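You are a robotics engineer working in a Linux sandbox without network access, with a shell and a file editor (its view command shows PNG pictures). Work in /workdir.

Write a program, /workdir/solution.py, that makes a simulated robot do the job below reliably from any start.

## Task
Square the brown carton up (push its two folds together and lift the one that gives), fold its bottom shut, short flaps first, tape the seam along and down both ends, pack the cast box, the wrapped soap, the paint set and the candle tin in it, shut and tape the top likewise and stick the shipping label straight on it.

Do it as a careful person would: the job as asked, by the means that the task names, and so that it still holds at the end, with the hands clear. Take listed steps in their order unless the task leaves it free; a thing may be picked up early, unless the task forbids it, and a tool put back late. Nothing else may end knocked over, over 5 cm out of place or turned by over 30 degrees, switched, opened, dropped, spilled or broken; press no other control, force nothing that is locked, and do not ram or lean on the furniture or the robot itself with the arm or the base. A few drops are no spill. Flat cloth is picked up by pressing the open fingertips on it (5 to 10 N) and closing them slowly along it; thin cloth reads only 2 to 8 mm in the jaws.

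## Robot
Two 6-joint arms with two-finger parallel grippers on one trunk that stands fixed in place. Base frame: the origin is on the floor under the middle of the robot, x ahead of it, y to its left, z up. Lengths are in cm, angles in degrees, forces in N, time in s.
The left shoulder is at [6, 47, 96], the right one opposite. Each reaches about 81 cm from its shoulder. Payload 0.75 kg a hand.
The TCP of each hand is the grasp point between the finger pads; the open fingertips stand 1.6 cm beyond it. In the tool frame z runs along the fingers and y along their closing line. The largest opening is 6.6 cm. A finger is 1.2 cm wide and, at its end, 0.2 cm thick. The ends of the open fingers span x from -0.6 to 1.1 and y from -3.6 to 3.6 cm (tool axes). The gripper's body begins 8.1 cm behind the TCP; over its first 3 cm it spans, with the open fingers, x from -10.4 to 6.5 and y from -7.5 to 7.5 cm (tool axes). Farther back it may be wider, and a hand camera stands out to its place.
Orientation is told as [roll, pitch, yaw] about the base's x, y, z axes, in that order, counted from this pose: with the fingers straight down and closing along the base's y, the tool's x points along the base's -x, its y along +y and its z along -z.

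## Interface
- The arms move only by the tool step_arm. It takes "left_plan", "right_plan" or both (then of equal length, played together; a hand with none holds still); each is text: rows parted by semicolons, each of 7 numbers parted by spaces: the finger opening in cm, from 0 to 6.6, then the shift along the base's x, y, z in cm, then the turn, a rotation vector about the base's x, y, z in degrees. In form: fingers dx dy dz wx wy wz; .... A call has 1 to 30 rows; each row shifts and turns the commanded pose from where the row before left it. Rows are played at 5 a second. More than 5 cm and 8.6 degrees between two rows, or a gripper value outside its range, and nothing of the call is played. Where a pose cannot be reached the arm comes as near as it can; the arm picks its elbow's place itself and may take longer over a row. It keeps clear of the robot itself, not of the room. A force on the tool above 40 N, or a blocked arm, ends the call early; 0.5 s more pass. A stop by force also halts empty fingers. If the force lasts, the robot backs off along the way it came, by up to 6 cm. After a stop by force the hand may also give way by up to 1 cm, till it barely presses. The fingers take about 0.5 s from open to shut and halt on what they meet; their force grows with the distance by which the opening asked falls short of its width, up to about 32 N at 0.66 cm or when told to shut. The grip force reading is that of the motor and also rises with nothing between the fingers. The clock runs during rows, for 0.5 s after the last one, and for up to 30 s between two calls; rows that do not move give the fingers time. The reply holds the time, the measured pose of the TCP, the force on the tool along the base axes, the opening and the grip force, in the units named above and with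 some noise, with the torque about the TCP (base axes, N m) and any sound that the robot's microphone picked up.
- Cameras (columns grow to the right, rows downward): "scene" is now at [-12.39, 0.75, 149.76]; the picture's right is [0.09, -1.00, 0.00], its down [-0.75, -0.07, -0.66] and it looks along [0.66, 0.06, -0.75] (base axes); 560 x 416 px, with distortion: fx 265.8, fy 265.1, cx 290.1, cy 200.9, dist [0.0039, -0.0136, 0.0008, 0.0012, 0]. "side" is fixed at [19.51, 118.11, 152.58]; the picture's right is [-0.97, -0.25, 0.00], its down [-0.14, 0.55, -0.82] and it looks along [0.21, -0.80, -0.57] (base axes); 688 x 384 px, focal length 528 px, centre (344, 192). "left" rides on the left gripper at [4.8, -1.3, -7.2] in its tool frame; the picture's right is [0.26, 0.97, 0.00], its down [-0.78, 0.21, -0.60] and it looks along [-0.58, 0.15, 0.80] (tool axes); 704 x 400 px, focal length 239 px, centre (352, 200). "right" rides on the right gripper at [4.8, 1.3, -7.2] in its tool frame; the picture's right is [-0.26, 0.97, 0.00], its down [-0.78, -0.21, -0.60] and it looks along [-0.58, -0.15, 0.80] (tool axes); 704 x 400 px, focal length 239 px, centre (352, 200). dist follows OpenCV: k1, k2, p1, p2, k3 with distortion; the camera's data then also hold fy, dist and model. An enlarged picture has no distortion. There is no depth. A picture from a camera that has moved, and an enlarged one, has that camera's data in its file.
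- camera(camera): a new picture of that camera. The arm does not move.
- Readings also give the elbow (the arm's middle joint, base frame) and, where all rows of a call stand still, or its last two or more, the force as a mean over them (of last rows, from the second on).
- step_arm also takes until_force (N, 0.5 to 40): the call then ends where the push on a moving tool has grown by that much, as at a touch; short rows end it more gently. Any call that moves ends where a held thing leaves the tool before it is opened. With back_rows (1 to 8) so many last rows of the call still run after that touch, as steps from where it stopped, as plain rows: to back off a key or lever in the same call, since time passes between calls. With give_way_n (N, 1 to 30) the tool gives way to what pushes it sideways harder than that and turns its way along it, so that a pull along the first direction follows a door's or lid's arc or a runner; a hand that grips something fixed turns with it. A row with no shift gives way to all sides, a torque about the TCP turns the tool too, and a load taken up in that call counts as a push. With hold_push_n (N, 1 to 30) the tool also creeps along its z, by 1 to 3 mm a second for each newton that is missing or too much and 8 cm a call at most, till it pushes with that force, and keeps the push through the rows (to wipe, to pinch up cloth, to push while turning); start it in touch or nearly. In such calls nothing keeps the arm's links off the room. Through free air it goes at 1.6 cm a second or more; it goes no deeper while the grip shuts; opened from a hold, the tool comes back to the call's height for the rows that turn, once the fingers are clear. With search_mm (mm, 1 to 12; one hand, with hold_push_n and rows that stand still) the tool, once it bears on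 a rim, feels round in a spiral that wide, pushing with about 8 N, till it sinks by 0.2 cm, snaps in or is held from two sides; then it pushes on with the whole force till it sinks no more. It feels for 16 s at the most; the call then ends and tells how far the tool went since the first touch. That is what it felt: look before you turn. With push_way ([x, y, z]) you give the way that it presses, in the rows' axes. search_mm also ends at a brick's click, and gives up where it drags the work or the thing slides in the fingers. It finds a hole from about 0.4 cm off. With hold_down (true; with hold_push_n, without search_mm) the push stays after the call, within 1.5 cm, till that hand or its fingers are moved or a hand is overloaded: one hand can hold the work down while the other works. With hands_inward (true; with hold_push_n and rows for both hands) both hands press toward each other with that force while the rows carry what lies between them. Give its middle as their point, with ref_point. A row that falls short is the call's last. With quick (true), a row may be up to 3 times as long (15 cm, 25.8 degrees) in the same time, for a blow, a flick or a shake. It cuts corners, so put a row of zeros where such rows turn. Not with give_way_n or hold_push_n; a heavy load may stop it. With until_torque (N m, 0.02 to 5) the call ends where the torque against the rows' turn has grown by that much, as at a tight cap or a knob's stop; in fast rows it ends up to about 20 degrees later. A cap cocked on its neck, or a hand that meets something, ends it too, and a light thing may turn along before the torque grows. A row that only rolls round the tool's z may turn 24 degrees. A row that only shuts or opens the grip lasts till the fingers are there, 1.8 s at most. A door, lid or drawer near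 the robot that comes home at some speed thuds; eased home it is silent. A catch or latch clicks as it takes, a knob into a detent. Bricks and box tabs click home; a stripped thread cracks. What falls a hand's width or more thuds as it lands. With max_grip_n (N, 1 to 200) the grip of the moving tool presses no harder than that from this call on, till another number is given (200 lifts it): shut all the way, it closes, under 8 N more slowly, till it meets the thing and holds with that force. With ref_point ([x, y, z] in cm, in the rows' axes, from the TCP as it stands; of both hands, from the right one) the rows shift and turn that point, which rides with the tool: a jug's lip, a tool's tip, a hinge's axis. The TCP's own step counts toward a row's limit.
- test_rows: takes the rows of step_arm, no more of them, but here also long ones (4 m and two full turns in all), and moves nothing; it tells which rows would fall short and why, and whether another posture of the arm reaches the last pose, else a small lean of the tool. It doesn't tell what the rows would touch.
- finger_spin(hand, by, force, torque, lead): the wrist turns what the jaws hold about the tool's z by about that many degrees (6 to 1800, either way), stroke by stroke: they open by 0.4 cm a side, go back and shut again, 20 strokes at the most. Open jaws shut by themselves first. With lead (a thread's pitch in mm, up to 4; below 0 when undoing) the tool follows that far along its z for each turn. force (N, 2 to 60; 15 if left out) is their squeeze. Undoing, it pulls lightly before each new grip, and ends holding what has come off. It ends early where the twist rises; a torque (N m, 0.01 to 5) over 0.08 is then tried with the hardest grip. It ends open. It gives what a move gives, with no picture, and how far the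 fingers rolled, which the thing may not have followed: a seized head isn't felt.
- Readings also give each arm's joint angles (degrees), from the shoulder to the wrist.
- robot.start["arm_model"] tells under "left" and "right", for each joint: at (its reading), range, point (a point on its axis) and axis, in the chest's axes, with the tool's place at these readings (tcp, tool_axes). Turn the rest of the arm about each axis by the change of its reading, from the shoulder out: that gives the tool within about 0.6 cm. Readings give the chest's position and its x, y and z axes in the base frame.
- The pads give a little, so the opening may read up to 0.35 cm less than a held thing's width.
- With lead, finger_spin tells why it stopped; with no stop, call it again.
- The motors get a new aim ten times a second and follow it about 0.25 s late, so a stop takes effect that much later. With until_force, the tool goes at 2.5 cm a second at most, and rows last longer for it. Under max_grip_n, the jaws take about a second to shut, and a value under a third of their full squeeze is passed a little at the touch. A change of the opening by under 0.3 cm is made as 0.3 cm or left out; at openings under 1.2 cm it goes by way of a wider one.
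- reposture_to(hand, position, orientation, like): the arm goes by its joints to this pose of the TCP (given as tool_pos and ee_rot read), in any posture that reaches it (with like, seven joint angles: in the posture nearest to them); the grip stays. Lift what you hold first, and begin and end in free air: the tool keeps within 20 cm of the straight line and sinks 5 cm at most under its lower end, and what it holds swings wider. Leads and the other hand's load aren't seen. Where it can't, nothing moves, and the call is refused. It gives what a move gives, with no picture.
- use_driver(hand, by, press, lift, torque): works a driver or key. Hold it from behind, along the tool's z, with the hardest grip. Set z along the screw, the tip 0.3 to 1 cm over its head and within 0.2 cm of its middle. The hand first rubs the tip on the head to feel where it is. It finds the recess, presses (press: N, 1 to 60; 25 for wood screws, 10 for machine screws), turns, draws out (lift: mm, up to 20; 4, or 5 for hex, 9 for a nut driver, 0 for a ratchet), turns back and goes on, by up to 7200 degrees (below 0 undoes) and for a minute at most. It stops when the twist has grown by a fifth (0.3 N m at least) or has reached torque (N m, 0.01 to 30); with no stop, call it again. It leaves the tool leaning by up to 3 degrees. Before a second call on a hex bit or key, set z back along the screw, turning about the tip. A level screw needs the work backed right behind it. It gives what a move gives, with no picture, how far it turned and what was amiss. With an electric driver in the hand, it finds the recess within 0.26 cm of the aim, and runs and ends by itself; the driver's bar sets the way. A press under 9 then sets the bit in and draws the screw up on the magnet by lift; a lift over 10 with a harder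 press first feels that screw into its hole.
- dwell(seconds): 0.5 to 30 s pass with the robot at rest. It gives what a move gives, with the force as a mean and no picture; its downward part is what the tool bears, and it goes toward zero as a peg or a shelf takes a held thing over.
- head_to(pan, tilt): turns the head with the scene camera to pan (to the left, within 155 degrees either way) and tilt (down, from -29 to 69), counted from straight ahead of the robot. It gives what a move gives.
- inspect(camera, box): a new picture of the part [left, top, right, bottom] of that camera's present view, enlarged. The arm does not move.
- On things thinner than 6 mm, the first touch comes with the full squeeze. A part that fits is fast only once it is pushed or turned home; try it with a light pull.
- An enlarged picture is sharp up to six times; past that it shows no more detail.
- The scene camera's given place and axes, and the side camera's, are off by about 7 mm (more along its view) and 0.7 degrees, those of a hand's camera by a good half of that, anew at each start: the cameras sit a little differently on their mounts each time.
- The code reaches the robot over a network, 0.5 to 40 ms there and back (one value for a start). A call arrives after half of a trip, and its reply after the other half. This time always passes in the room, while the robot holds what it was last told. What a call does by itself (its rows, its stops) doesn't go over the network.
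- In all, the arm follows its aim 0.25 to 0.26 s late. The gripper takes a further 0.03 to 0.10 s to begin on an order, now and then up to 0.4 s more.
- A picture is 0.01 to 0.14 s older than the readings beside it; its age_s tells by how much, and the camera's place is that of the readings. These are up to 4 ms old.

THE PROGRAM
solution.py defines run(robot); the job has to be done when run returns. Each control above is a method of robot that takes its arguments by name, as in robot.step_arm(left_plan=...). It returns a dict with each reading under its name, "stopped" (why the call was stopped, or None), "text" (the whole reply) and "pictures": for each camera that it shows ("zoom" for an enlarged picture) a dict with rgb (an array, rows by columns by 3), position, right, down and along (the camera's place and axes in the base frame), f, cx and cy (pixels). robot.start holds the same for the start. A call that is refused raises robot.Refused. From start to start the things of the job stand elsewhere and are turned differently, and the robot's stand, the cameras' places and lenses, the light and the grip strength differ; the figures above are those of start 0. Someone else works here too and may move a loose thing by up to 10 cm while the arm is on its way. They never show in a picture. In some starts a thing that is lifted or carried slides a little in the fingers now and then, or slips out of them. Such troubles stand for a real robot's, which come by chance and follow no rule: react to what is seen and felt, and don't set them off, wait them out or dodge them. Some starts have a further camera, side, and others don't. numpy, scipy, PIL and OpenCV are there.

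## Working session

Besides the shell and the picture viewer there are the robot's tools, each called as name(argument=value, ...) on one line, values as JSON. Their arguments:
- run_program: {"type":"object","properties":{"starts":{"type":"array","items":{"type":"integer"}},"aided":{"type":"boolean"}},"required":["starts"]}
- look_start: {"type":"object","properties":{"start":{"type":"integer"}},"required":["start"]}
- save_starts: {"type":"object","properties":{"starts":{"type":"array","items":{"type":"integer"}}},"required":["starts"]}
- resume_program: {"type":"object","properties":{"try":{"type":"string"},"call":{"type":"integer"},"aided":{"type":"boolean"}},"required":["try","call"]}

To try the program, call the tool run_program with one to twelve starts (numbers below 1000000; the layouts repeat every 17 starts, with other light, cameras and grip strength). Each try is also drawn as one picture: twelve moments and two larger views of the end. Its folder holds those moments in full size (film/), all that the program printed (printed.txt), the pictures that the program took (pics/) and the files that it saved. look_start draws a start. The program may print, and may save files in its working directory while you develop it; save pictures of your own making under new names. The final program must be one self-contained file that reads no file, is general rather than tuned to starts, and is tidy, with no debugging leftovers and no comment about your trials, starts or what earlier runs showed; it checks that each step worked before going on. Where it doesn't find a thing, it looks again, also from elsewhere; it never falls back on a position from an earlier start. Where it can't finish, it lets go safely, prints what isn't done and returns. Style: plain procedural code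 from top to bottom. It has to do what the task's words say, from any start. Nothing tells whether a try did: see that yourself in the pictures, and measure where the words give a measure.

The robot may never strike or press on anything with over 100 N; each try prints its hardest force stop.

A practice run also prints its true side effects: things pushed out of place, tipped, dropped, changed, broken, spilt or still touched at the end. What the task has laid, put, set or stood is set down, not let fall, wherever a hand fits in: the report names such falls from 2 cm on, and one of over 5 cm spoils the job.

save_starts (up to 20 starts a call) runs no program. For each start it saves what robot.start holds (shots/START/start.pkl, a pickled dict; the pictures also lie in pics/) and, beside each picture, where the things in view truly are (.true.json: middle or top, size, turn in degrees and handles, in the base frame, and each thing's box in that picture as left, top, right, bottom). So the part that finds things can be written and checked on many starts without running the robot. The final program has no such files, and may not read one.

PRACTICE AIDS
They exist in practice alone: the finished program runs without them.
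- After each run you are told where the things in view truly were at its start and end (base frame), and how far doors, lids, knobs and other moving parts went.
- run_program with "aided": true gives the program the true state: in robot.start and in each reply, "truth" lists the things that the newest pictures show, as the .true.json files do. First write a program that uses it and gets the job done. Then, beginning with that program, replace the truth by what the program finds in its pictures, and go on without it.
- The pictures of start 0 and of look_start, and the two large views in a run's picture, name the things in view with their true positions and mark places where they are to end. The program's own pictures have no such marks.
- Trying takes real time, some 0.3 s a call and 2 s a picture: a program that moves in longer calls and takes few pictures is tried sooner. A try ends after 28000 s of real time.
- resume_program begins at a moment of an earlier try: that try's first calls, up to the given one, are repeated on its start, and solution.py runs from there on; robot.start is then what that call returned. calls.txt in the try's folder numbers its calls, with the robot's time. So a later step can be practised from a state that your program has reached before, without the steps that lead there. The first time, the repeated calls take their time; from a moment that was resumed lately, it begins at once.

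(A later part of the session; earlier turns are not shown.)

```bash
cd /workdir; ./lg 'saw\|table\|cal \|== [01] ' 190 | sed 's/; the commanded pose.*//' | head -330
```

```text
#### runs/081_start170
 30 == 2 square  t=35 wall=69
 31   tube 2 err [-0.05  0.06 -0.47] 0.92  | (42.9,10.0,74.2) -78 0
 31   chose (array([42.85, 10.06, 11.53]), array([45.25, -1.7 , 11.53])) room 1.2
 34 down l e(-0.0,0.0,0.1) F(-4,1,3) w0.0 r e(0.0,-0.0,0.1) F(-7,-3,3)  | (42.9,10.0,74.2) -78 0
 36 in l e(0.2,0.1,0.1) F(-6,4,4) w0.0 r e(0.3,-0.2,-0.1) F(-6,-6,3)  | (42.8,10.5,74.2) -78 0
 38 risen l e(0.9,0.7,0.5) F(0,3,9) w0.0 r e(0.2,0.1,-0.2) F(-8,-4,1)  | (43.8,0.8,75.1) -86 5
 42   tube 10 err [ 0.01 -0.1   1.42] 0.94  | (43.3,1.1,75.1) -85 5
 42   chose (array([43.31,  1.  ,  6.42]), array([43.31,  1.  ,  6.42])) room 0.8
 45 down l e(-0.1,-0.1,-0.1) F(-5,3,4) w0.0 r e(-0.2,0.0,0.1) F(-8,-2,6)  | (43.3,1.1,75.1) -85 5
 47 in l e(0.3,0.2,-0.1) F(-7,8,10) w0.0 r e(-0.3,-0.1,-0.0) F(-6,-2,2)  | (43.3,1.1,75.1) -85 5
 49 risen l e(0.5,0.2,-0.1) F(-4,8,10) w0.0 r e(1.3,-1.5,0.7) F(-4,-18,12)  | (43.4,3.6,81.2) -83 40
 53   tube 10 err [ 0.01 -0.16  1.16] 0.95  | (43.2,0.9,75.1) -85 5
 53   chose (array([43.21,  0.74,  6.16]), array([43.21,  0.74,  6.16])) room 0.8
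 56 down l e(-0.2,-0.2,0.1) F(-3,3,4) w0.0 r e(-0.3,-0.1,0.1) F(-7,-2,8)  | (43.2,0.9,75.1) -85 5
 58 in l e(-0.2,-0.1,-0.1) F(-4,4,4) w0.0 r e(-0.0,-0.8,-0.1) F(-5,-10,12)  | (43.2,0.9,75.1) -85 5
 60 risen l e(0.3,0.2,-0.2) F(-4,11,6) w0.0 r e(1.2,-1.5,0.4) F(-4,-18,12)  | (43.7,3.6,81.1) -84 39
 64   tube 10 err [ 0.05 -0.2   0.76] 0.94  | (43.6,0.8,75.1) -84 5
 64   chose (array([43.65,  0.6 ,  6.76]), array([43.65,  0.6 ,  6.76])) room 1.2
 67 down l e(0.0,0.2,0.0) F(-4,3,4) w0.0 r e(0.2,-0.3,0.1) F(-8,-3,6)  | (43.6,0.8,75.1) -84 5
 69 in l e(-0.1,0.0,0.0) F(-5,3,3) w0.0 r e(-0.0,-0.3,-0.2) F(-5,-2,3)  | (43.6,0.8,75.1) -84 5
 71   ! raise_walls<square_up row 12 (right hand): F passed its limit at 40 N (the reading 
 71 risen l e(0.0,0.0,0.0) F(-2,2,5) w0.0 r e(0.0,0.0,0.0) F(3,0,1)  | (45.2,3.4,78.7) -82 24
 75   tube 10 err [-0.09 -0.08  1.54] 0.92  | (44.3,2.6,75.0) -88 4
 75   chose (array([44.21,  2.52,  3.54]), array([44.21,  2.52,  3.54])) room 0.5
 78 down l e(0.0,-0.2,-0.1) F(-6,2,4) w0.0 r e(-0.1,-0.0,0.2) F(-5,-1,4)  | (44.3,2.6,75.0) -88 4
 80 in l e(0.1,0.2,-0.1) F(-5,5,4) w0.0 r e(-0.1,-0.1,0.1) F(-4,-1,3)  | (44.3,2.7,75.0) -88 4
 82   ! raise_walls<square_up row 11 (right hand): F passed its limit at 40 N (the reading 
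 82 risen l e(0.0,0.0,0.0) F(-2,3,4) w0.0 r e(0.0,0.0,0.0) F(3,0,-1)  | (45.9,5.1,78.5) -85 24
 86   tube 2 err [-0.39 -0.    0.06] 0.95  | (44.8,4.2,74.2) -90 0
 86   chose (array([44.41,  4.2 ,  0.06]), array([44.41,  1.2 ,  0.06])) room 0.4
 89 down l e(0.0,-0.2,0.3) F(-1,1,2) w0.0 r e(0.5,0.2,0.7) F(1,-2,8)  | (44.8,4.2,74.2) -90 0
 91 in l e(-0.2,-0.0,0.1) F(-5,3,3) w0.0 r e(-0.2,0.0,-0.1) F(-5,-4,3)  | (44.7,5.0,74.2) -90 0
 93 risen l e(-0.3,0.1,0.2) F(-1,-1,5) w0.0 r e(-0.1,0.1,-0.3) F(-5,-4,1)  | (44.6,3.9,74.2) -90 0
 97   tube 2 err [-0.33 -0.12  0.33] 0.94  | (44.6,3.9,74.2) -90 0
 97   chose (array([44.27,  3.78,  0.33]), array([44.29,  0.78,  0.33])) room 0.3
100 down l e(0.2,0.2,-0.0) F(-4,2,3) w0.0 r e(0.2,0.2,0.2) F(-4,-1,6)  | (44.6,3.9,74.2) -90 0
102 in l e(0.1,0.2,-0.0) F(-6,5,4) w0.0 r e(0.0,-0.3,-0.1) F(-4,-5,3)  | (44.5,4.2,74.2) -89 0
104 risen l e(0.2,0.2,-0.1) F(-4,4,4) w0.0 r e(0.3,-0.2,-0.4) F(-6,-5,1) lw=89 | (45.4,0.5,75.9) -90 9
107 FAILED Trouble('the carton does not square up')  | (45.4,0.6,74.2) -90 0 
#### runs/081_start171
 30 == 2 square  t=35 wall=69
 31   tube 2 err [0.45 0.6  0.28] 0.91  | (32.7,-12.4,74.2) -61 0
 31   chose (array([37.5 , -4.5 , 29.28]), array([40.43, -9.73, 29.28])) room 1.2
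 34 on r e(0.0,-0.1,0.5) F(-2,-3,14)  | (32.8,-12.3,74.2) -61 0
 35 dragged r e(0.4,-0.1,0.5) F(-10,-10,14)  | (37.7,-4.7,74.3) -60 1
 39   tube 2 err [0.38 0.62 0.15] 0.98  | (37.7,-4.7,74.2) -60 0
 39   chose (array([38.08, -4.08, 30.15]), array([41.09, -9.27, 30.15])) room 1.2
 42 down l e(0.0,-0.2,0.2) F(-1,2,3) w0.0 r e(0.2,0.2,0.1) F(-0,0,3)  | (37.7,-4.7,74.2) -60 0
 44 in l e(0.1,-0.0,0.1) F(-5,7,4) w0.0 r e(0.2,-0.7,-0.2) F(11,-3,1)  | (37.6,-4.7,74.2) -61 0
 46 risen l e(0.0,0.4,-0.3) F(-3,3,5) w0.0 r e(0.6,0.1,0.8) F(12,4,7) lw=94 | (39.6,-10.5,74.2) -67 0
 50   tube 38 err [-0.17  0.59  0.7 ] 0.98  | (39.7,-10.1,74.2) -65 0
 50   chose (array([39.53, -9.51, 25.7 ]), array([39.53, -9.51, 25.7 ])) room -0.4
 53 down l e(0.1,0.0,0.0) F(-5,6,6) w0.0 r e(-0.2,-0.4,-0.0) F(2,0,2) lw=34 | (39.7,-10.1,74.2) -65 0
 55 in l e(0.2,0.0,-0.1) F(-5,10,6) w0.0 r e(-0.1,-0.5,-0.6) F(10,1,-2) lw=36 | (39.7,-10.2,74.2) -65 0
 56 risen l e(0.2,0.2,-0.1) F(-0,4,7) w0.0 r e(0.5,-0.4,0.7) F(-3,-5,8) lw=93 | (40.1,-10.1,74.2) -65 0
 57 left r e(0.5,-0.2,0.7) F(-5,-5,8) lw=94 | (40.1,-10.1,74.2) -65 0
 58 136 r e(0.2,-0.4,0.7) F(-6,-8,10) lw=135 | (40.4,-10.6,74.2) -65 0
 58   chose [37.8 -5.9 25.7] room 1.2
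 64   tube 90 err [0.06 1.04 0.19] 0.96  | (38.8,-7.2,74.2) -65 0
 64 == 3 stand  t=128 wall=204
 64   chose (array([33., -6., 20.]), 110) room 1.5
 67 gripped l e(0.2,0.2,-0.8) F(1,2,0) w0.3 r e(0.1,0.1,-0.1) F(-1,-2,2) w0.3 lw=89 rw=89 | (38.6,-6.6,74.2) -65 0
 69 stood l e(0.4,-0.2,0.1) F(9,-5,15) w0.3 r e(0.2,-0.0,0.0) F(12,9,10) w0.3 lw=93 rw=93 | (27.2,-8.8,85.9) -73 86
 72 == 4 place  t=155 wall=251
 74   carton [ 36.86  -5.   108.38] [0.01 0.89 2.38] 0.88  | (29.5,-8.0,86.4) -74 90
 75   carton [ 36.94  -4.94 108.38] [0.09 0.95 2.38] 0.92  | (29.5,-8.0,86.4) -74 90
 75   chose [ 37.5  -7.5 155. ] room 2.0
 77   carton [ 36.86  -4.94 108.19] [0.01 0.95 2.19] 0.79 lw=92 rw=92 | (29.5,-8.0,86.4) -74 90
 79 pinched r e(-0.1,-0.1,-0.1) F(1,2,7) w0.2 lw=92 rw=92 | (29.5,-8.0,86.4) -74 90
 84   carton [ 39.68  -8.7  152.75] [ 2.19 -0.25  0.75] 0.83  | (33.9,-15.2,86.4) -28 90
 85   carton [ 39.48  -8.64 152.75] [ 1.99 -0.19  0.75] 0.89  | (33.9,-15.2,86.4) -28 90
 86   carton [ 39.55  -8.63 152.88] [ 2.06 -0.18  0.88] 0.87  | (33.9,-15.2,86.4) -28 90
 86   chose [ 37.5  -7.5 155. ] room 2.0
 88   carton [ 39.63  -8.69 152.88] [ 2.14 -0.24  0.88] 0.82 lw=82 rw=82 | (33.9,-15.2,86.4) -28 90
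 90 pinched r e(-0.1,-0.1,-0.0) F(4,2,12) w0.2 lw=82 rw=82 | (33.9,-15.1,86.4) -29 90
 95   carton [ 37.26  -7.4  152.69] [1.27 0.05 0.69] 0.83  | (32.4,-14.2,86.4) -28 90
 96   carton [ 38.92  -8.2  153.56] [ 2.93 -0.75  1.56] 0.84  | (32.4,-14.2,86.4) -28 90
 97   carton [ 38.84  -8.2  153.75] [ 2.85 -0.75  1.75] 0.85  | (32.4,-14.2,86.4) -28 90
 97   chose [ 37.5  -7.5 155. ] room 2.0
 99   carton [ 38.88  -8.2  153.56] [ 2.89 -0.75  1.56] 0.80 lw=79 rw=79 | (32.4,-14.2,86.4) -28 90
101 pinched r e(-0.1,-0.2,-0.0) F(1,2,6) w0.2 lw=79 rw=79 | (32.3,-14.3,86.4) -28 90
106   carton [ 38.38  -8.12 156.25] [ 3.29 -1.17  4.25] 0.80  | (31.5,-13.7,86.4) -28 90
107   carton [ 38.6   -8.   155.19] [ 3.51 -1.05  3.19] 0.81  | (31.5,-13.7,86.4) -28 90
108   carton [ 38.36  -7.94 155.19] [ 3.27 -0.99  3.19] 0.81  | (31.5,-13.7,86.4) -28 90
108 == 5 bottom  t=207 wall=352
110   carton [ 37.28  -7.12 153.13] [ 2.19 -0.17  1.13] 0.67 lw=76 rw=76 | (31.5,-13.7,86.4) -28 90
112   carton [ 38.38  -8.08 156.19] [ 3.29 -1.13  4.19] 0.80  | (31.5,-13.7,86.4) -28 90
113   carton [ 38.46  -8.   155.63] [ 3.37 -1.05  3.63] 0.82  | (31.5,-13.7,86.4) -28 90
114   carton [ 38.64  -8.06 155.13] [ 3.55 -1.11  3.13] 0.80  | (31.5,-13.7,86.4) -28 90
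117 130 l e(0.0,-0.3,2.2) F(4,-8,16) r e(-0.6,0.5,1.4) F(-8,-3,6) rbf=131 lw=89 rw=89 | (32.9,-14.8,86.4) -26 90
121 creased l e(-0.6,-0.6,2.7) F(-0,-5,18) w2.0 r e(-0.8,0.7,0.8) F(-4,1,4) w1.8 lbf=-7 rbf=149 lw=95 rw=95 | (35.2,-15.9,86.4) -24 90
127   carton [ 40.06  -7.22 154.06] [0.21 0.8  0.06] 0.93 rbf=87 lw=91 rw=91 | (36.5,-14.9,86.4) -26 90
129   carton [ 40.06  -7.22 153.69] [ 0.21  0.8  -0.31] 0.91  | (36.5,-14.9,86.4) -26 90
132 long l(40.9,-5.9,91.7) e(0.1,-0.2,1.4) F(6,-6,13) r(39.8,-8.4,91.7) e(0.5,0.3,1.4) F(2,0,12) fbf=91 kbf=91 rbf=99 lw=91 rw=91 | (36.6,-14.3,86.4) -27 90
136 held l(33.7,-4.3,95.2) e(0.3,-0.4,5.2) F(1,-6,31) w3.2 fbf=61 kbf=59 rbf=88 ftf=9 lw=91 rw=91 | (36.1,-15.1,86.3) -27 90
137   carton [ 40.    -6.7  153.45] [0.43 1.58 0.45] 0.69 fbf=61 kbf=59 rbf=88 ftf=9 lw=91 rw=91 | (36.1,-15.1,86.3) -27 90
140   again tape gun [ 48.48 -48.16  19.92] err [0.28 0.94 1.92] 0.98
143 gun r e(-0.2,0.0,-0.1) F(1,-2,6) w2.2 fbf=61 kbf=59 rbf=88 ftf=8 lw=91 | (36.1,-15.0,86.4) -27 90
144 lifted true (-36.7,28.4,-8.0) -kin (-0.6,0.2,0.2) dR (-1,-2,-1) T0.01 C (-0.4,-1.5,-0.4) 
148 pre true (-13.9,-1.6,-5.3) -kin (0.3,0.9,-0.4) dR (2,-1,-1) T0.02 C (-0.4,-1.5,-0.4) 
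149   ! stroke<stick_to_far_end  ['heard: rip']
149 (-8.5,-0.9,1,-8,-6,0) true (-12.5,-0.8,-0.8) -kin (-1.7,1.3,-1.0) dR (-0,-2,5) T0.78 C (-0.9,-1.0,0.6) r
150   ! stroke<tape_seam  ['heard: rip, rip, rip']
150 (-4,-0.6,0.1,8,-12,0) true (-12.5,1.2,-0.3) -kin (-3.9,3.0,-0.4) dR (-9,-6,9) T1.52 C (-1.3,-1.2,0.6) rrr
153   ! stroke<tape_seam row 18 (right hand): the arm was blocked
153 (10.5,-0.9,0.1,10,-12,0) true (-12.1,6.9,1.4) -kin (-2.5,3.9,-0.4) dR (-9,-4,8) T0.85 C (-13.1,5.6,29.6) 
155 pinned l e(-0.7,0.3,-1.6) F(14,-11,-1) fbf=53 kbf=41 rbf=88 | (27.3,-8.7,89.5) 3 92
156   ! stroke<tape_seam row 8 (right hand): the arm was blocked
156 (13.9,-1.5,-1.2,75,0,3) true (-12.2,7.0,1.0) -kin (-2.9,3.5,-0.3) dR (-10,-3,9) T1.00 C (-13.0,5.6,29.6) 
157   ! stroke<tape_seam  ['heard: snap']
158 (10,-1.5,-3.8,71,0,3) true (-4.5,6.5,2.0) -kin (-0.9,4.3,2.2) dR (-10,-6,6) T1.28 C (-11.5,8.6,29.6) s
159 (16,-1,8,35,0,0) true (5.9,3.6,5.5) -kin (2.1,4.8,-1.0) dR (-4,-11,-1) T-0.10 C (-11.5,8.2,28.6) 
168   carton [ 35.04  -1.4  153.51] [  6.51  -2.95 -28.49] 0.57  | (28.8,-6.1,86.4) 2 90
169   carton [ 29.32   2.24 182.64] [0.79 0.69 0.64] 0.80  | (28.8,-6.1,86.4) 2 90
170   carton [ 31.86   2.33 180.89] [ 3.32  0.79 -1.11] 0.81  | (28.8,-6.1,86.4) 2 90
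171   tape [0.31 1.97 0.04 0.08 0.13 3.5  3.97 4.05 2.45 1.67 0.91] [0.01 0.02 0.01 0.02 0.01]
171 no far shot
173   carton [ 31.68   2.33 182.82] [3.14 0.79 0.82] 0.78 fbf=54 kbf=46 rbf=88 ktf=9 lw=88 rw=88 | (28.8,-6.1,86.4) 2 90
175 pinned l e(0.0,-0.4,1.5) F(1,-1,13) fbf=54 kbf=90 rbf=90 ktf=10 lw=88 rw=88 | (28.8,-6.0,86.4) 2 90
177   again tape gun [ 49.8  -48.28  16.01] err [0.3  0.92 0.01] 0.96
179   again tape gun [ 49.8  -48.22  16.47] err [0.3  0.98 0.47] 0.98
182 gun r e(-0.2,-0.2,-0.2) F(-3,1,4) w2.2 fbf=54 kbf=90 rbf=90 ktf=10 lw=88 | (28.8,-5.9,86.4) 2 90
183 lifted true (-29.9,54.4,-8.1) -kin (-0.5,0.6,0.2) dR (0,-2,-1) T-0.10 C (-3.3,-0.5,1.1) 
185   ! travel<stick_to_far_end  ['right hand out of reach, approached as far as the arm can: row 20 (row 20: the arm is stretched; short by 2.0 cm and 0.0 degrees)']
188 pre true (-14.9,1.2,-8.8) -kin (0.3,1.2,-0.3) dR (2,-2,-1) T-0.18 C (-3.3,-0.5,1.1) 
189   ! stroke<stick_to_far_end  ['right hand out of reach, approached as far as the arm can: row 21 (row 21: the arm is stretched; short by 0.5 cm and 0.0 degrees)']
189 (-8.5,-0.9,1,-8,-6,0) true (-12.9,0.7,-5.8) -kin (-1.2,1.5,-0.9) dR (-2,-3,4) T0.37 C (-3.3,-0.5,1.1) 
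190   ! stick_to_far_end<tape_seam row 12 (right hand): the arm was blocked
191   ! arrive<stick_to_far_end row 3 (right hand): the arm was blocked
193   ! arrive<stick_to_far_end  ['right hand out of reach, approached as far as the arm can: row 2 (row 2: the arm is stretched; short by 1.8 cm and 2.0 degrees)']
193 pre true (-14.7,0.4,-10.8) -kin (0.0,0.7,-0.8) dR (5,-1,0) T0.13 C (-3.3,-0.7,1.1) 
194   ! stroke<stick_to_far_end  ['right hand out of reach, approached as far as the arm can: row 6 (row 6: the arm is stretched; short by 0.8 cm and 0.0 degrees)']
194 (-8.5,-0.9,1,-8,-6,0) true (-14.3,-0.1,-5.6) -kin (-0.2,1.5,-0.6) dR (-2,-3,0) T0.03 C (-3.3,-0.7,1.1) 
195   ! stick_to_far_end<tape_seam  ['right hand out of reach, approached as far as the arm can: row 9 (row 9: the arm is stretched; short by 1.2 cm and 2.0 degrees)']
198 pre true (-15.7,1.2,-6.6) -kin (0.1,0.7,-0.6) dR (6,-2,0) T-0.15 C (-3.3,-0.7,1.1) 
199   ! stroke<stick_to_far_end row 25 (right hand): the arm was blocked
199 (-8.5,-0.9,1,-8,-6,0) true (-12.9,0.3,-7.6) -kin (-0.3,0.1,-0.7) dR (10,-0,2) T0.38 C (-3.3,-0.8,1.1) 
200   ! stick_to_far_end<tape_seam  ['right hand out of reach, approached as far as the arm can: row 5 (row 5: joint 3 at its end (1 is at the shoulder); short by 0.8 cm and 2.0 degrees)']
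203 pre true (-14.8,-0.0,-6.2) -kin (-0.2,1.5,-0.8) dR (-1,-2,1) T-0.13 C (-3.3,-0.8,1.1) 
204   ! stroke<stick_to_far_end row 20 (right hand): the arm was blocked
204 (-8.5,-0.9,1,-8,-6,0) true (-13.1,-1.3,-9.2) -kin (-1.3,1.1,0.1) dR (-4,-1,4) T-0.17 C (-3.3,-0.9,1.1) 
205   ! stick_to_far_end<tape_seam row 8 (right hand): the arm was blocked
206   ! arrive<stick_to_far_end row 4 (right hand): the arm was blocked
207   ! arrive<stick_to_far_end  ['right hand out of reach, approached as far as the arm can: row 3 (row 3: the arm is stretched; short by 1.2 cm and 1.0 degrees)']
208   ! arrive<stick_to_far_end  ['right hand out of reach, approached as far as the arm can: row 2 (row 2: the arm is stretched; short by 1.2 cm and 1.0 degrees)']
208 pre true (-14.2,2.8,-13.9) -kin (0.9,2.9,-1.8) dR (-7,-5,-2) T0.17 C (-3.3,-1.1,1.1) 
209   ! stroke<stick_to_far_end row 6 (right hand): the arm was blocked
209 (-8.5,-0.9,1,-8,-6,0) true (-12.7,2.2,-16.1) -kin (0.6,1.4,0.2) dR (-1,-2,-2) T-0.29 C (-3.4,-1.1,1.1) 
210   ! stick_to_far_end<tape_seam row 12 (right hand): F passed its limit at 40 N (the reading 
212   ! stroke<tape_seam  ['right hand out of reach, approached as far as the arm can: row 1 (row 1: the arm is stretched; short by 0.6 cm and 0.0 degrees)']
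212 (-4,-0.6,0.1,8,-12,0) true (-13.5,0.6,-2.7) -kin (0.6,1.7,-0.5) dR (-6,-2,-2) T0.04 C (-3.3,-1.1,1.1) 
213   ! stroke<tape_seam row 3 (right hand): F passed its limit at 40 N (the readings 
213 (10.5,-0.9,0.1,10,-12,0) true (-13.1,2.6,-11.9) -kin (-0.4,2.7,-1.0) dR (-11,-4,2) T0.01 C (-3.3,-1.1,1.1) 
214   ! stroke<tape_seam row 5 (right hand): F passed its limit at 40 N (the readings 
214 (13.9,-1.5,-1.2,75,0,3) true (-12.6,4.2,-16.1) -kin (-0.6,2.7,-0.9) dR (-10,-4,2) T0.23 C (-3.3,-1.1,1.1) 
216   ! stroke<tape_seam row 7 (right hand): the arm was blocked (hand on something o 
216 (10,-1.5,-3.8,71,0,3) true (-15.4,3.0,-14.2) -kin (-0.3,1.4,-0.9) dR (1,-2,0) T0.01 C (-2.8,-2.2,-4.9) 
217   ! stroke<tape_seam row 12 (right hand): the arm was blocked
217 (16,-1,8,35,0,0) true (-17.2,4.3,-12.2) -kin (-0.7,1.4,-0.8) dR (2,-2,1) T-0.06 C (-2.7,-2.9,-7.9) 
226   carton [ 29.98  -0.73 170.01] [0.15 0.64 0.01] 0.80  | (28.5,-8.9,86.4) -10 90
227   carton [ 33.78  -1.37 170.26] [ 3.95 -0.    0.26] 0.79  | (28.5,-8.9,86.4) -10 90
228   carton [ 30.3   -0.77 170.01] [0.47 0.6  0.01] 0.82  | (28.5,-8.9,86.4) -10 90
229   tape [0.07 0.21 0.26 0.29 3.72 4.26 4.07 2.38 1.73 0.28 0.01] [0.03 0.03 0.01 0.01 0.03]
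234   carton [ 30.62  -0.87 170.2 ] [0.79 0.5  0.2 ] 0.80 fbf=54 kbf=53 rbf=87 ktf=7 lw=90 rw=90 | (28.5,-8.9,86.4) -10 90
236 pinned l e(-0.1,-0.5,1.5) F(2,-1,15) fbf=54 kbf=90 rbf=90 ktf=9 lw=90 rw=90 | (28.6,-8.7,86.4) -10 90
238   again tape gun [ 49.74 -46.98  12.76] err [ 0.24  0.92 -0.24] 0.96
241 gun r e(-0.2,0.1,-0.0) F(1,-0,5) w2.2 fbf=54 kbf=90 rbf=90 ktf=10 lw=90 rw=90 | (28.6,-8.4,86.4) -10 90
242 lifted true (-37.9,44.0,-8.7) -kin (-0.1,0.9,-0.7) dR (1,0,-1) T-0.05 C (-0.4,-0.1,-0.0) 
247 pre true (-14.5,0.0,-5.4) -kin (0.3,0.6,-0.6) dR (2,-1,-0) T-0.02 C (-0.4,-0.1,-0.0) 
248   ! stroke<stick_to_far_end  ['heard: rip, rip']
248 (-8.5,-0.9,1,-8,-6,0) true (-12.7,0.4,-0.7) -kin (-1.7,0.5,-1.2) dR (1,-1,6) T0.84 C (-0.5,-0.0,-0.0) rr
249 (-4,-0.6,0.1,8,-12,0) true (-6.2,0.8,0.5) -kin (-0.1,0.4,-1.0) dR (0,-1,-0) T0.60 C (-0.3,0.7,-0.0) 
250   ! stroke<tape_seam  ['heard: snap']
250 (10.5,-0.9,0.1,10,-12,0) true (8.3,0.3,0.6) -kin (-1.1,0.5,-1.0) dR (-2,-1,2) T0.22 C (-0.3,0.7,-0.0) s
252 (13.9,-1.5,-1.2,75,0,3) true (11.5,0.3,1.0) -kin (-1.4,0.7,0.1) dR (-1,-2,1) T0.52 C (-0.3,1.1,-0.0) 
253 (10,-1.5,-3.8,71,0,3) true (7.1,-0.3,0.9) -kin (-2.0,0.3,1.4) dR (0,-1,5) T1.09 C (-0.3,1.1,-0.0) 
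254 (16,-1,8,35,0,0) true (15.0,0.3,7.1) -kin (-0.6,0.4,-1.1) dR (2,-1,-1) T-0.25 C (-0.3,1.1,-0.0) 
263   carton [ 29.26  -3.77 158.26] [-11.11   5.34   0.26] 0.61  | (37.5,-16.2,86.4) -22 90
264   carton [ 40.86  -8.39 158.76] [0.49 0.72 0.76] 0.92  | (37.5,-16.2,86.4) -22 90
265   tape [0.05 0.02 0.04 0.07 3.7  3.47 3.59 3.42 2.1  0.78 0.58] [0.01 0.03 0.01 0.02 0.01]
268 FAILED Trouble('the tape has gaps')  | (37.5,-16.2,86.4) -22 90 
#### runs/081_start172
 30 == 2 square  t=36 wall=64
 31   tube 2 err [0.46 0.15 0.91] 0.89  | (36.4,4.0,74.2) -102 0
 31   chose (array([ 36.86,   4.15, -11.09]), array([ 35.12,  -4.68, -11.09])) room -0.1
 34 down l e(0.2,-0.2,0.2) F(-6,6,9) w0.0 r e(0.1,0.1,0.3) F(-10,-10,16)  | (36.4,4.0,74.2) -102 0
 36 in l e(0.4,0.3,-0.1) F(-5,9,6) w0.0 r e(-0.1,-0.3,-0.2) F(-6,-9,5)  | (36.5,4.5,74.2) -102 0
 38 risen l e(1.4,1.1,-0.1) F(3,6,6) w0.0 r e(0.6,0.3,1.3) F(-1,-6,13) lw=93 | (35.3,-3.4,74.5) -105 2
 42   tube 34 err [0.2  0.16 1.71] 0.90  | (34.8,-3.9,74.2) -103 0
 42   chose (array([ 35.  ,  -3.74, -11.29]), array([ 35.  ,  -3.74, -11.29])) room 0.1
 45 down l e(-0.1,0.0,0.2) F(-7,9,10) w0.0 r e(-0.1,0.0,0.2) F(1,1,2) lw=33 | (34.8,-3.9,74.2) -103 0
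 47 in l e(-0.0,0.0,-0.1) F(-6,6,2) w0.0 r e(0.0,-0.1,0.1) F(-4,-3,2) lw=33 | (34.8,-4.0,74.2) -103 0
 48 risen l e(0.5,0.5,-0.2) F(-0,6,7) w0.0 r e(0.7,0.2,1.0) F(-1,-6,10) lw=95 | (35.2,-3.6,74.2) -103 0
 49 left r e(0.8,0.3,1.0) F(-1,-4,9) lw=95 | (35.2,-3.6,74.2) -103 0
 50 136 r e(0.4,-0.1,1.1) F(-7,-11,17) lw=135 | (34.9,-4.3,74.2) -102 0
 50   chose [ 35.    -3.74 -11.29] room 1.2
 56   tube 90 err [0.44 0.72 1.56] 0.93  | (34.6,-5.1,74.2) -102 0
 56 == 3 stand  t=115 wall=181
 56   chose (array([34.5, -4.5, 10. ]), 110) room 1.5
 59 gripped l e(0.1,-0.0,-0.1) F(-0,4,2) w0.3 r e(0.1,-0.1,-0.2) F(-2,2,4) w0.3 lw=91 rw=91 | (34.6,-4.9,74.2) -102 0
 61 stood l e(0.3,-0.1,0.7) F(10,-6,12) w0.3 r e(0.1,0.1,0.4) F(12,6,12) w0.3 lw=90 rw=90 | (28.6,-5.5,85.9) -81 84
 64 == 4 place  t=141 wall=228
 66   carton [39.8  -3.7  99.31] [0.44 0.1  0.31] 0.83  | (31.8,-5.0,86.4) -81 90
 67   carton [ 39.86  -3.58 101.19] [0.5  0.22 2.19] 0.91  | (31.8,-5.0,86.4) -81 90
 67   chose [ 37.5  -6.  155. ] room 2.0
 69   carton [ 39.78  -3.58 100.5 ] [0.42 0.22 1.5 ] 0.78 lw=90 rw=90 | (31.8,-5.0,86.4) -81 90
 71 pinched r e(-0.5,-0.2,-0.7) F(4,4,-1) w0.2 lw=90 rw=90 | (31.8,-5.0,86.4) -81 90
 76   carton [ 37.98  -6.56 153.13] [ 1.29 -0.31  1.13] 0.83  | (33.1,-13.0,86.4) -28 90
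 77   carton [ 38.46  -6.76 153.13] [ 1.77 -0.51  1.13] 0.84  | (33.1,-13.0,86.4) -28 90
 78   carton [ 39.71  -7.37 153.94] [ 3.02 -1.12  1.94] 0.84  | (33.1,-13.0,86.4) -28 90
 78   chose [ 37.5  -7.5 155. ] room 2.0
 80   carton [ 39.77  -7.41 153.94] [ 3.08 -1.16  1.94] 0.79 lw=79 rw=79 | (33.1,-13.0,86.4) -28 90
 82 pinched r e(-0.0,-0.2,-0.2) F(-1,-1,5) w0.2 lw=79 rw=79 | (33.1,-13.0,86.4) -28 90
 87   carton [ 36.14  -6.64 153.75] [ 1.67 -0.46  0.75] 0.84  | (31.0,-13.0,86.4) -27 90
 88   carton [ 37.56  -7.36 154.56] [ 3.09 -1.18  1.56] 0.84  | (31.0,-13.0,86.4) -27 90
 89   carton [ 37.54  -7.34 154.19] [ 3.07 -1.16  1.19] 0.85  | (31.0,-13.0,86.4) -27 90
 89   chose [ 37.54  -7.34 154.19] room 1.9
 89 == 5 bottom  t=178 wall=300
 91   carton [ 35.44  -6.18 152.75] [ 0.97  0.   -0.25] 0.64 lw=78 rw=78 | (31.0,-13.0,86.4) -27 90
 93   carton [ 37.7   -7.4  154.44] [ 3.23 -1.22  1.44] 0.82  | (31.0,-13.0,86.4) -27 90
 94   carton [ 37.64  -7.34 154.38] [ 3.17 -1.16  1.38] 0.83  | (31.0,-13.0,86.4) -27 90
 95   carton [ 37.22  -7.2  154.25] [ 2.75 -1.02  1.25] 0.82  | (31.0,-13.0,86.4) -27 90
 98 130 l e(2.0,-0.1,3.9) F(14,-4,27) r e(-1.2,1.6,4.1) F(-20,-8,26) kbf=-4 lbf=71 rbf=79 lw=87 rw=87 | (31.2,-12.4,86.4) -29 90
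102 creased l e(1.5,-0.3,4.4) F(9,-3,29) w6.0 r e(-1.3,2.1,4.2) F(-17,-0,26) w1.3 lbf=72 rbf=83 lw=87 rw=87 | (31.4,-12.8,86.4) -28 90
108   carton [ 34.02  -5.86 147.56] [ 0.67  0.15 -0.44] 0.87 lbf=79 rbf=61 lw=88 rw=88 | (29.3,-12.5,86.4) -32 90
110   carton [ 33.96  -5.86 147.25] [ 0.61  0.15 -0.75] 0.89  | (29.3,-12.5,86.4) -32 90
111   carton [ 34.34  -6.06 148.  ] [ 0.99 -0.05  0.  ] 0.92  | (29.3,-12.5,86.4) -32 90
114   ! fold_long_flaps<fold_shut row 18 (left hand): the arm was blocked (hand on something o 
114 long l(43.3,2.5,95.1) e(0.0,0.0,0.0) F(-5,7,-3) r(32.2,-9.8,93.3) e(0.0,0.0,0.0) F(1,2,-1) fbf=3 kbf=6 lbf=79 rbf=61 lw=91 rw=91 | (32.3,-9.5,86.4) -32 90
115   ! fold_long_flaps<fold_shut row 8 (left hand): the arm was blocked (hand on something ou 
118   carton [ 37.08  -2.   148.19] [0.13 0.31 0.19] 0.75  | (32.9,-8.8,86.4) -32 90
119   carton [ 37.12  -2.   149.19] [0.17 0.31 1.19] 0.75  | (32.9,-8.8,86.4) -32 90
120   carton [ 37.12  -1.97 149.06] [0.16 0.34 1.06] 0.74  | (32.9,-8.8,86.4) -32 90
120 FAILED Trouble('the carton does not stand as it should')  | (32.9,-8.8,86.4) -32 90 
#### runs/081_start173
 30 == 2 square  t=36 wall=69
 31   tube 2 err [-0.37  0.   -0.24] 0.99  | (39.5,-15.3,74.2) -64 0
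 31   chose (array([ 36.  , -12.  ,  25.76]), array([ 41.22, -22.81,   4.76])) room -0.2
 34 on r e(0.0,-0.1,0.5) F(-2,-0,13)  | (39.5,-15.3,74.2) -64 0
 35 dragged r e(1.4,-1.0,0.6) F(9,-6,12)  | (38.1,-13.3,74.2) -66 0
 39   tube 2 err [-0.18 -0.02 -0.24] 0.99  | (38.0,-13.2,74.2) -66 0
 39   chose (array([ 31.5 , -10.5 ,  23.76]), array([ 36.34, -21.48,   4.76])) room 0.2
 42 on r e(-0.2,-0.0,0.5) F(-5,-6,16)  | (38.1,-13.2,74.2) -66 0
 43 dragged r e(1.0,-0.8,0.6) F(8,-6,13)  | (35.5,-11.4,74.2) -79 0
 47   tube 2 err [-0.24  0.08 -0.21] 0.95  | (35.3,-11.3,74.2) -80 0
 47   chose (array([ 35.06, -11.22,   9.79]), array([ 36.59, -20.09,   9.79])) room -0.7
 50 down l e(-0.2,-0.1,0.1) F(-7,6,3) w0.0 r e(0.2,0.0,0.1) F(-4,-1,3)  | (35.3,-11.3,74.2) -80 0
 52 in l e(0.2,0.2,-0.2) F(-6,8,2) w0.0 r e(0.1,-0.5,-0.3) F(6,-4,-4)  | (35.1,-11.1,74.2) -81 0
 54 risen l e(-0.1,-0.3,0.3) F(4,-10,3) w0.0 r e(1.0,-0.1,0.9) F(10,-2,8) lw=98 | (36.4,-20.3,74.8) -87 3
 57   ! travel<park row 5 (left hand): the arm was blocked (hand on something ou 
 58   tube 38 err [-0.67  0.07  0.46] 0.97 lw=35 | (36.5,-20.3,74.2) -85 0
 58   chose (array([ 35.83, -20.23,   5.46]), array([ 35.83, -20.23,   5.46])) room -2.2
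 61 down l e(-0.1,0.2,0.1) F(-5,8,2) w0.0 r e(-0.0,-0.0,0.1) F(1,-1,3) lw=35 | (36.5,-20.3,74.2) -85 0
 63 in l e(-0.0,0.2,0.1) F(-8,12,3) w0.0 r e(-0.1,-0.1,-0.0) F(6,-1,-2) lw=38 | (36.6,-20.1,74.2) -85 0
 64 risen l e(0.2,0.5,-0.2) F(3,2,2) w0.0 r e(0.5,-0.2,0.8) F(-4,-4,9) lw=92 | (36.8,-20.0,74.2) -84 0
 65 left r e(0.5,-0.1,0.8) F(-4,-2,8) lw=93 | (36.9,-20.0,74.2) -84 0
 66 136 r e(0.3,-0.3,0.8) F(-7,-8,14) lw=135 | (37.0,-21.0,74.2) -84 0
 66   chose [ 35.45 -16.25   5.46] room 0.6
 72   tube 90 err [-0.43  0.41  0.29] 0.96 rw=92 | (36.5,-17.3,74.2) -85 0
 72 == 3 stand  t=146 wall=252
 72   chose (array([30. , -7.5, 10. ]), 95) room 1.5
 76 gripped l e(0.1,0.3,-0.3) F(1,-1,4) w0.3 r e(0.0,0.3,0.0) F(-2,0,1) w0.3 lw=90 rw=90 | (36.5,-16.7,74.2) -85 0
 78 stood l e(0.2,-0.1,1.6) F(6,-7,17) w0.3 r e(0.1,0.4,1.0) F(2,-0,22) w0.4 rbf=5 lw=93 rw=93 | (28.0,-8.4,84.9) -81 68
 81 == 4 place  t=176 wall=308
 83   carton [35.08 -6.86 96.81] [-5.88 -0.46 -2.19] 0.64  | (33.4,-7.6,86.4) -81 90
 84   carton [40.7 -6.5 98.5] [-0.26 -0.1  -0.5 ] 0.93  | (33.4,-7.6,86.4) -81 90
 84   chose [ 33.  -13.5 165. ] room 1.6
 86   carton [40.7  -6.5  98.94] [-0.26 -0.1  -0.06] 0.81 lw=89 rw=89 | (33.4,-7.6,86.4) -81 90
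 88 pinched r e(-0.5,-0.3,-0.8) F(2,3,-0) w0.2 lw=89 rw=89 | (33.0,-7.7,86.4) -82 90
 93   carton [ 34.84 -15.16 162.94] [ 2.25 -1.29  1.94] 0.74  | (30.1,-21.1,86.4) -19 90
 94   carton [ 35.22 -15.24 162.31] [ 2.63 -1.37  1.31] 0.76  | (30.1,-21.1,86.4) -19 90
 95   carton [ 35.3  -15.23 161.88] [ 2.71 -1.36  0.88] 0.76  | (30.1,-21.1,86.4) -19 90
 95 FAILED Trouble('the carton does not stand as it should')  | (30.1,-21.1,86.4) -19 90 
#### runs/081_start174
 30 == 2 square  t=35 wall=66
 31   tube 2 err [0.15 0.23 0.26] 1.00  | (40.8,7.9,74.2) -90 0
 31   chose (array([31.5 ,  7.5 ,  0.26]), array([31.54, -1.5 ,  0.26])) room 0.9
 34 on l e(0.1,-0.1,0.6) F(-0,0,10)  | (40.8,7.9,74.2) -90 0
 35 dragged l e(1.6,-0.3,0.8) F(9,-6,11)  | (32.4,7.1,74.2) -88 0
 39   tube 2 err [0.36 0.22 0.12] 0.81  | (32.1,7.2,74.2) -88 0
 39   chose (array([32.46,  7.42,  2.12]), array([32.68,  1.42,  5.12])) room 0.1
 42 down l e(0.2,-0.2,-0.1) F(-8,8,11) w0.0 r e(0.2,0.2,0.1) F(-4,-2,3)  | (32.1,7.2,74.2) -88 0
 44 in l e(0.4,0.4,-0.1) F(-5,11,8) w0.0 r e(0.4,-0.3,-0.2) F(-4,-9,3)  | (32.1,7.8,74.2) -88 0
 46 risen l e(1.1,0.4,0.3) F(3,4,17) w0.0 r e(1.2,0.5,0.9) F(-0,-5,11) lw=97 rw=97 | (32.5,1.9,74.8) -91 3
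 50   tube 26 err [1.68 0.32 0.17] 0.85  | (32.5,1.9,74.2) -90 0
 50   chose (array([34.18,  2.22,  0.17]), array([34.19, -0.78,  0.17])) room -0.4
 53 down l e(-0.1,-0.2,0.1) F(-2,3,2) w0.0 r e(-0.1,-0.3,0.3) F(1,1,3) lw=35 rw=35 | (32.5,1.9,74.2) -90 0
 55 in l e(0.1,-0.0,0.0) F(-5,3,2) w0.0 r e(-0.1,-0.2,0.2) F(-5,-3,2) lw=35 rw=35 | (32.5,1.9,74.2) -90 0
 56 risen l e(0.4,0.6,-0.3) F(0,5,5) w0.0 r e(0.4,0.1,0.8) F(-2,-7,9) lw=93 rw=93 | (32.7,-0.5,74.2) -90 0
 57 left r e(0.4,0.2,0.8) F(-3,-5,8) lw=93 rw=93 | (32.7,-0.5,74.2) -90 0
 58 136 r e(0.1,-0.2,0.8) F(-6,-10,11) lw=135 rw=135 | (32.6,-1.4,74.2) -90 0
 58   chose [34.19 -0.78  0.17] room 1.2
 64   tube 90 err [0.35 0.74 0.74] 0.87  | (32.6,-1.7,74.2) -90 0
 64 == 3 stand  t=134 wall=213
 64   chose (array([33. , -1.5,  0. ]), 110) room 1.5
 67 gripped l e(0.0,0.2,-0.3) F(-0,2,2) w0.3 r e(0.1,-0.2,-0.2) F(0,3,0) w0.3 lw=90 rw=90 | (32.6,-1.0,74.2) -90 0
 69 stood l e(0.2,-0.0,0.2) F(12,-7,10) w0.3 r e(0.3,0.1,0.2) F(12,5,17) w0.3 lw=90 rw=90 | (26.6,-1.3,85.9) -91 85
 72 == 4 place  t=161 wall=260
 74   carton [36.16 -1.36 90.19] [ 0.11 -0.09 -0.81] 0.86  | (28.4,-1.4,86.4) -89 90
 75   carton [36.18 -1.24 90.63] [ 0.13  0.03 -0.37] 0.88  | (28.4,-1.4,86.4) -89 90
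 76   carton [36.22 -1.36 89.56] [ 0.17 -0.09 -1.44] 0.86  | (28.4,-1.4,86.4) -89 90
 76   chose [ 34.5  -4.5 160. ] room 2.0
 78   carton [36.04 -1.3  90.13] [-0.01 -0.03 -0.87] 0.80 lw=90 rw=90 | (28.4,-1.4,86.4) -89 90
 80 pinched r e(-0.2,-0.0,-0.5) F(6,10,0) w0.2 lw=90 rw=90 | (28.4,-1.4,86.4) -90 90
 85   carton [ 37.68  -5.64 159.63] [ 3.34 -1.18  0.63] 0.77  | (31.6,-11.6,86.4) -21 90
 86   carton [ 37.8   -5.64 159.19] [ 3.46 -1.18  0.19] 0.80  | (31.6,-11.6,86.4) -21 90
 87   carton [ 37.74  -5.65 159.38] [ 3.4  -1.19  0.38] 0.82  | (31.6,-11.6,86.4) -21 90
 87   chose [ 36.  -6. 160.] room 2.0
 89   carton [ 37.64  -5.59 159.56] [ 3.3  -1.13  0.56] 0.76 lw=78 rw=78 | (31.6,-11.6,86.4) -21 90
 91 pinched r e(0.2,-0.1,-0.3) F(2,2,10) w0.2 lw=78 rw=78 | (31.6,-11.6,86.4) -21 90
 96   carton [ 35.62  -5.9  160.19] [ 3.08 -1.14  1.19] 0.78  | (29.8,-11.9,86.4) -21 90
 97   carton [ 35.18  -5.88 160.69] [ 2.64 -1.12  1.69] 0.79  | (29.8,-11.9,86.4) -21 90
 98   carton [ 35.5   -5.86 160.  ] [ 2.96 -1.1   1.  ] 0.79  | (29.8,-11.9,86.4) -21 90
 98   chose [ 35.5   -5.86 160.  ] room 2.0
 98 == 5 bottom  t=200 wall=332
100   carton [ 34.58  -5.3  158.75] [ 2.04 -0.54 -0.25] 0.60 lw=78 rw=78 | (29.8,-11.9,86.4) -21 90
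102 130 l e(1.2,-0.3,3.5) F(10,-7,24) r e(-0.7,-0.0,0.5) F(-10,-6,3) lbf=89 rbf=144 lw=87 rw=87 | (30.0,-12.1,86.4) -24 90
106 creased l e(-0.8,-0.8,3.8) F(-1,-4,26) w1.1 r e(-0.4,-0.3,0.0) F(-7,-4,0) w1.0 lbf=90 rbf=170 lw=88 rw=88 | (30.9,-13.6,86.3) -24 90
112   carton [ 35.    -3.6  150.44] [ 0.29  0.21 -0.56] 0.92 lbf=53 rbf=100 ftf=3 lw=88 rw=88 | (31.0,-10.5,86.4) -29 90
114   carton [ 34.94  -3.46 150.06] [ 0.23  0.35 -0.94] 0.88  | (31.0,-10.5,86.4) -29 90
115   carton [ 35.14  -3.66 151.  ] [0.43 0.15 0.  ] 0.92  | (31.0,-10.5,86.4) -29 90
118   ! fold_long_flaps<fold_shut row 17 (left hand): the arm was blocked (hand on something o 
118 long l(43.9,4.9,94.9) e(0.0,0.0,0.0) F(4,0,-0) r(33.0,-7.9,93.5) e(0.0,0.0,0.0) F(3,3,-1) kbf=6 lbf=53 rbf=99 lw=88 rw=88 | (33.0,-7.4,86.4) -29 90
119   ! fold_long_flaps<fold_shut row 8 (left hand): the arm was blocked (hand on something ou 
122   carton [ 37.32   0.3  150.63] [ 0.21  0.11 -0.37] 0.74  | (33.4,-6.5,86.4) -29 90
123   carton [ 37.52   0.18 151.81] [ 0.41 -0.01  0.81] 0.76  | (33.4,-6.5,86.4) -29 90
124   carton [ 37.57   0.13 151.81] [ 0.46 -0.07  0.81] 0.73  | (33.4,-6.5,86.4) -29 90
124 FAILED Trouble('the carton does not stand as it should')  | (33.4,-6.5,86.4) -29 90 
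#### runs/081_start175
```

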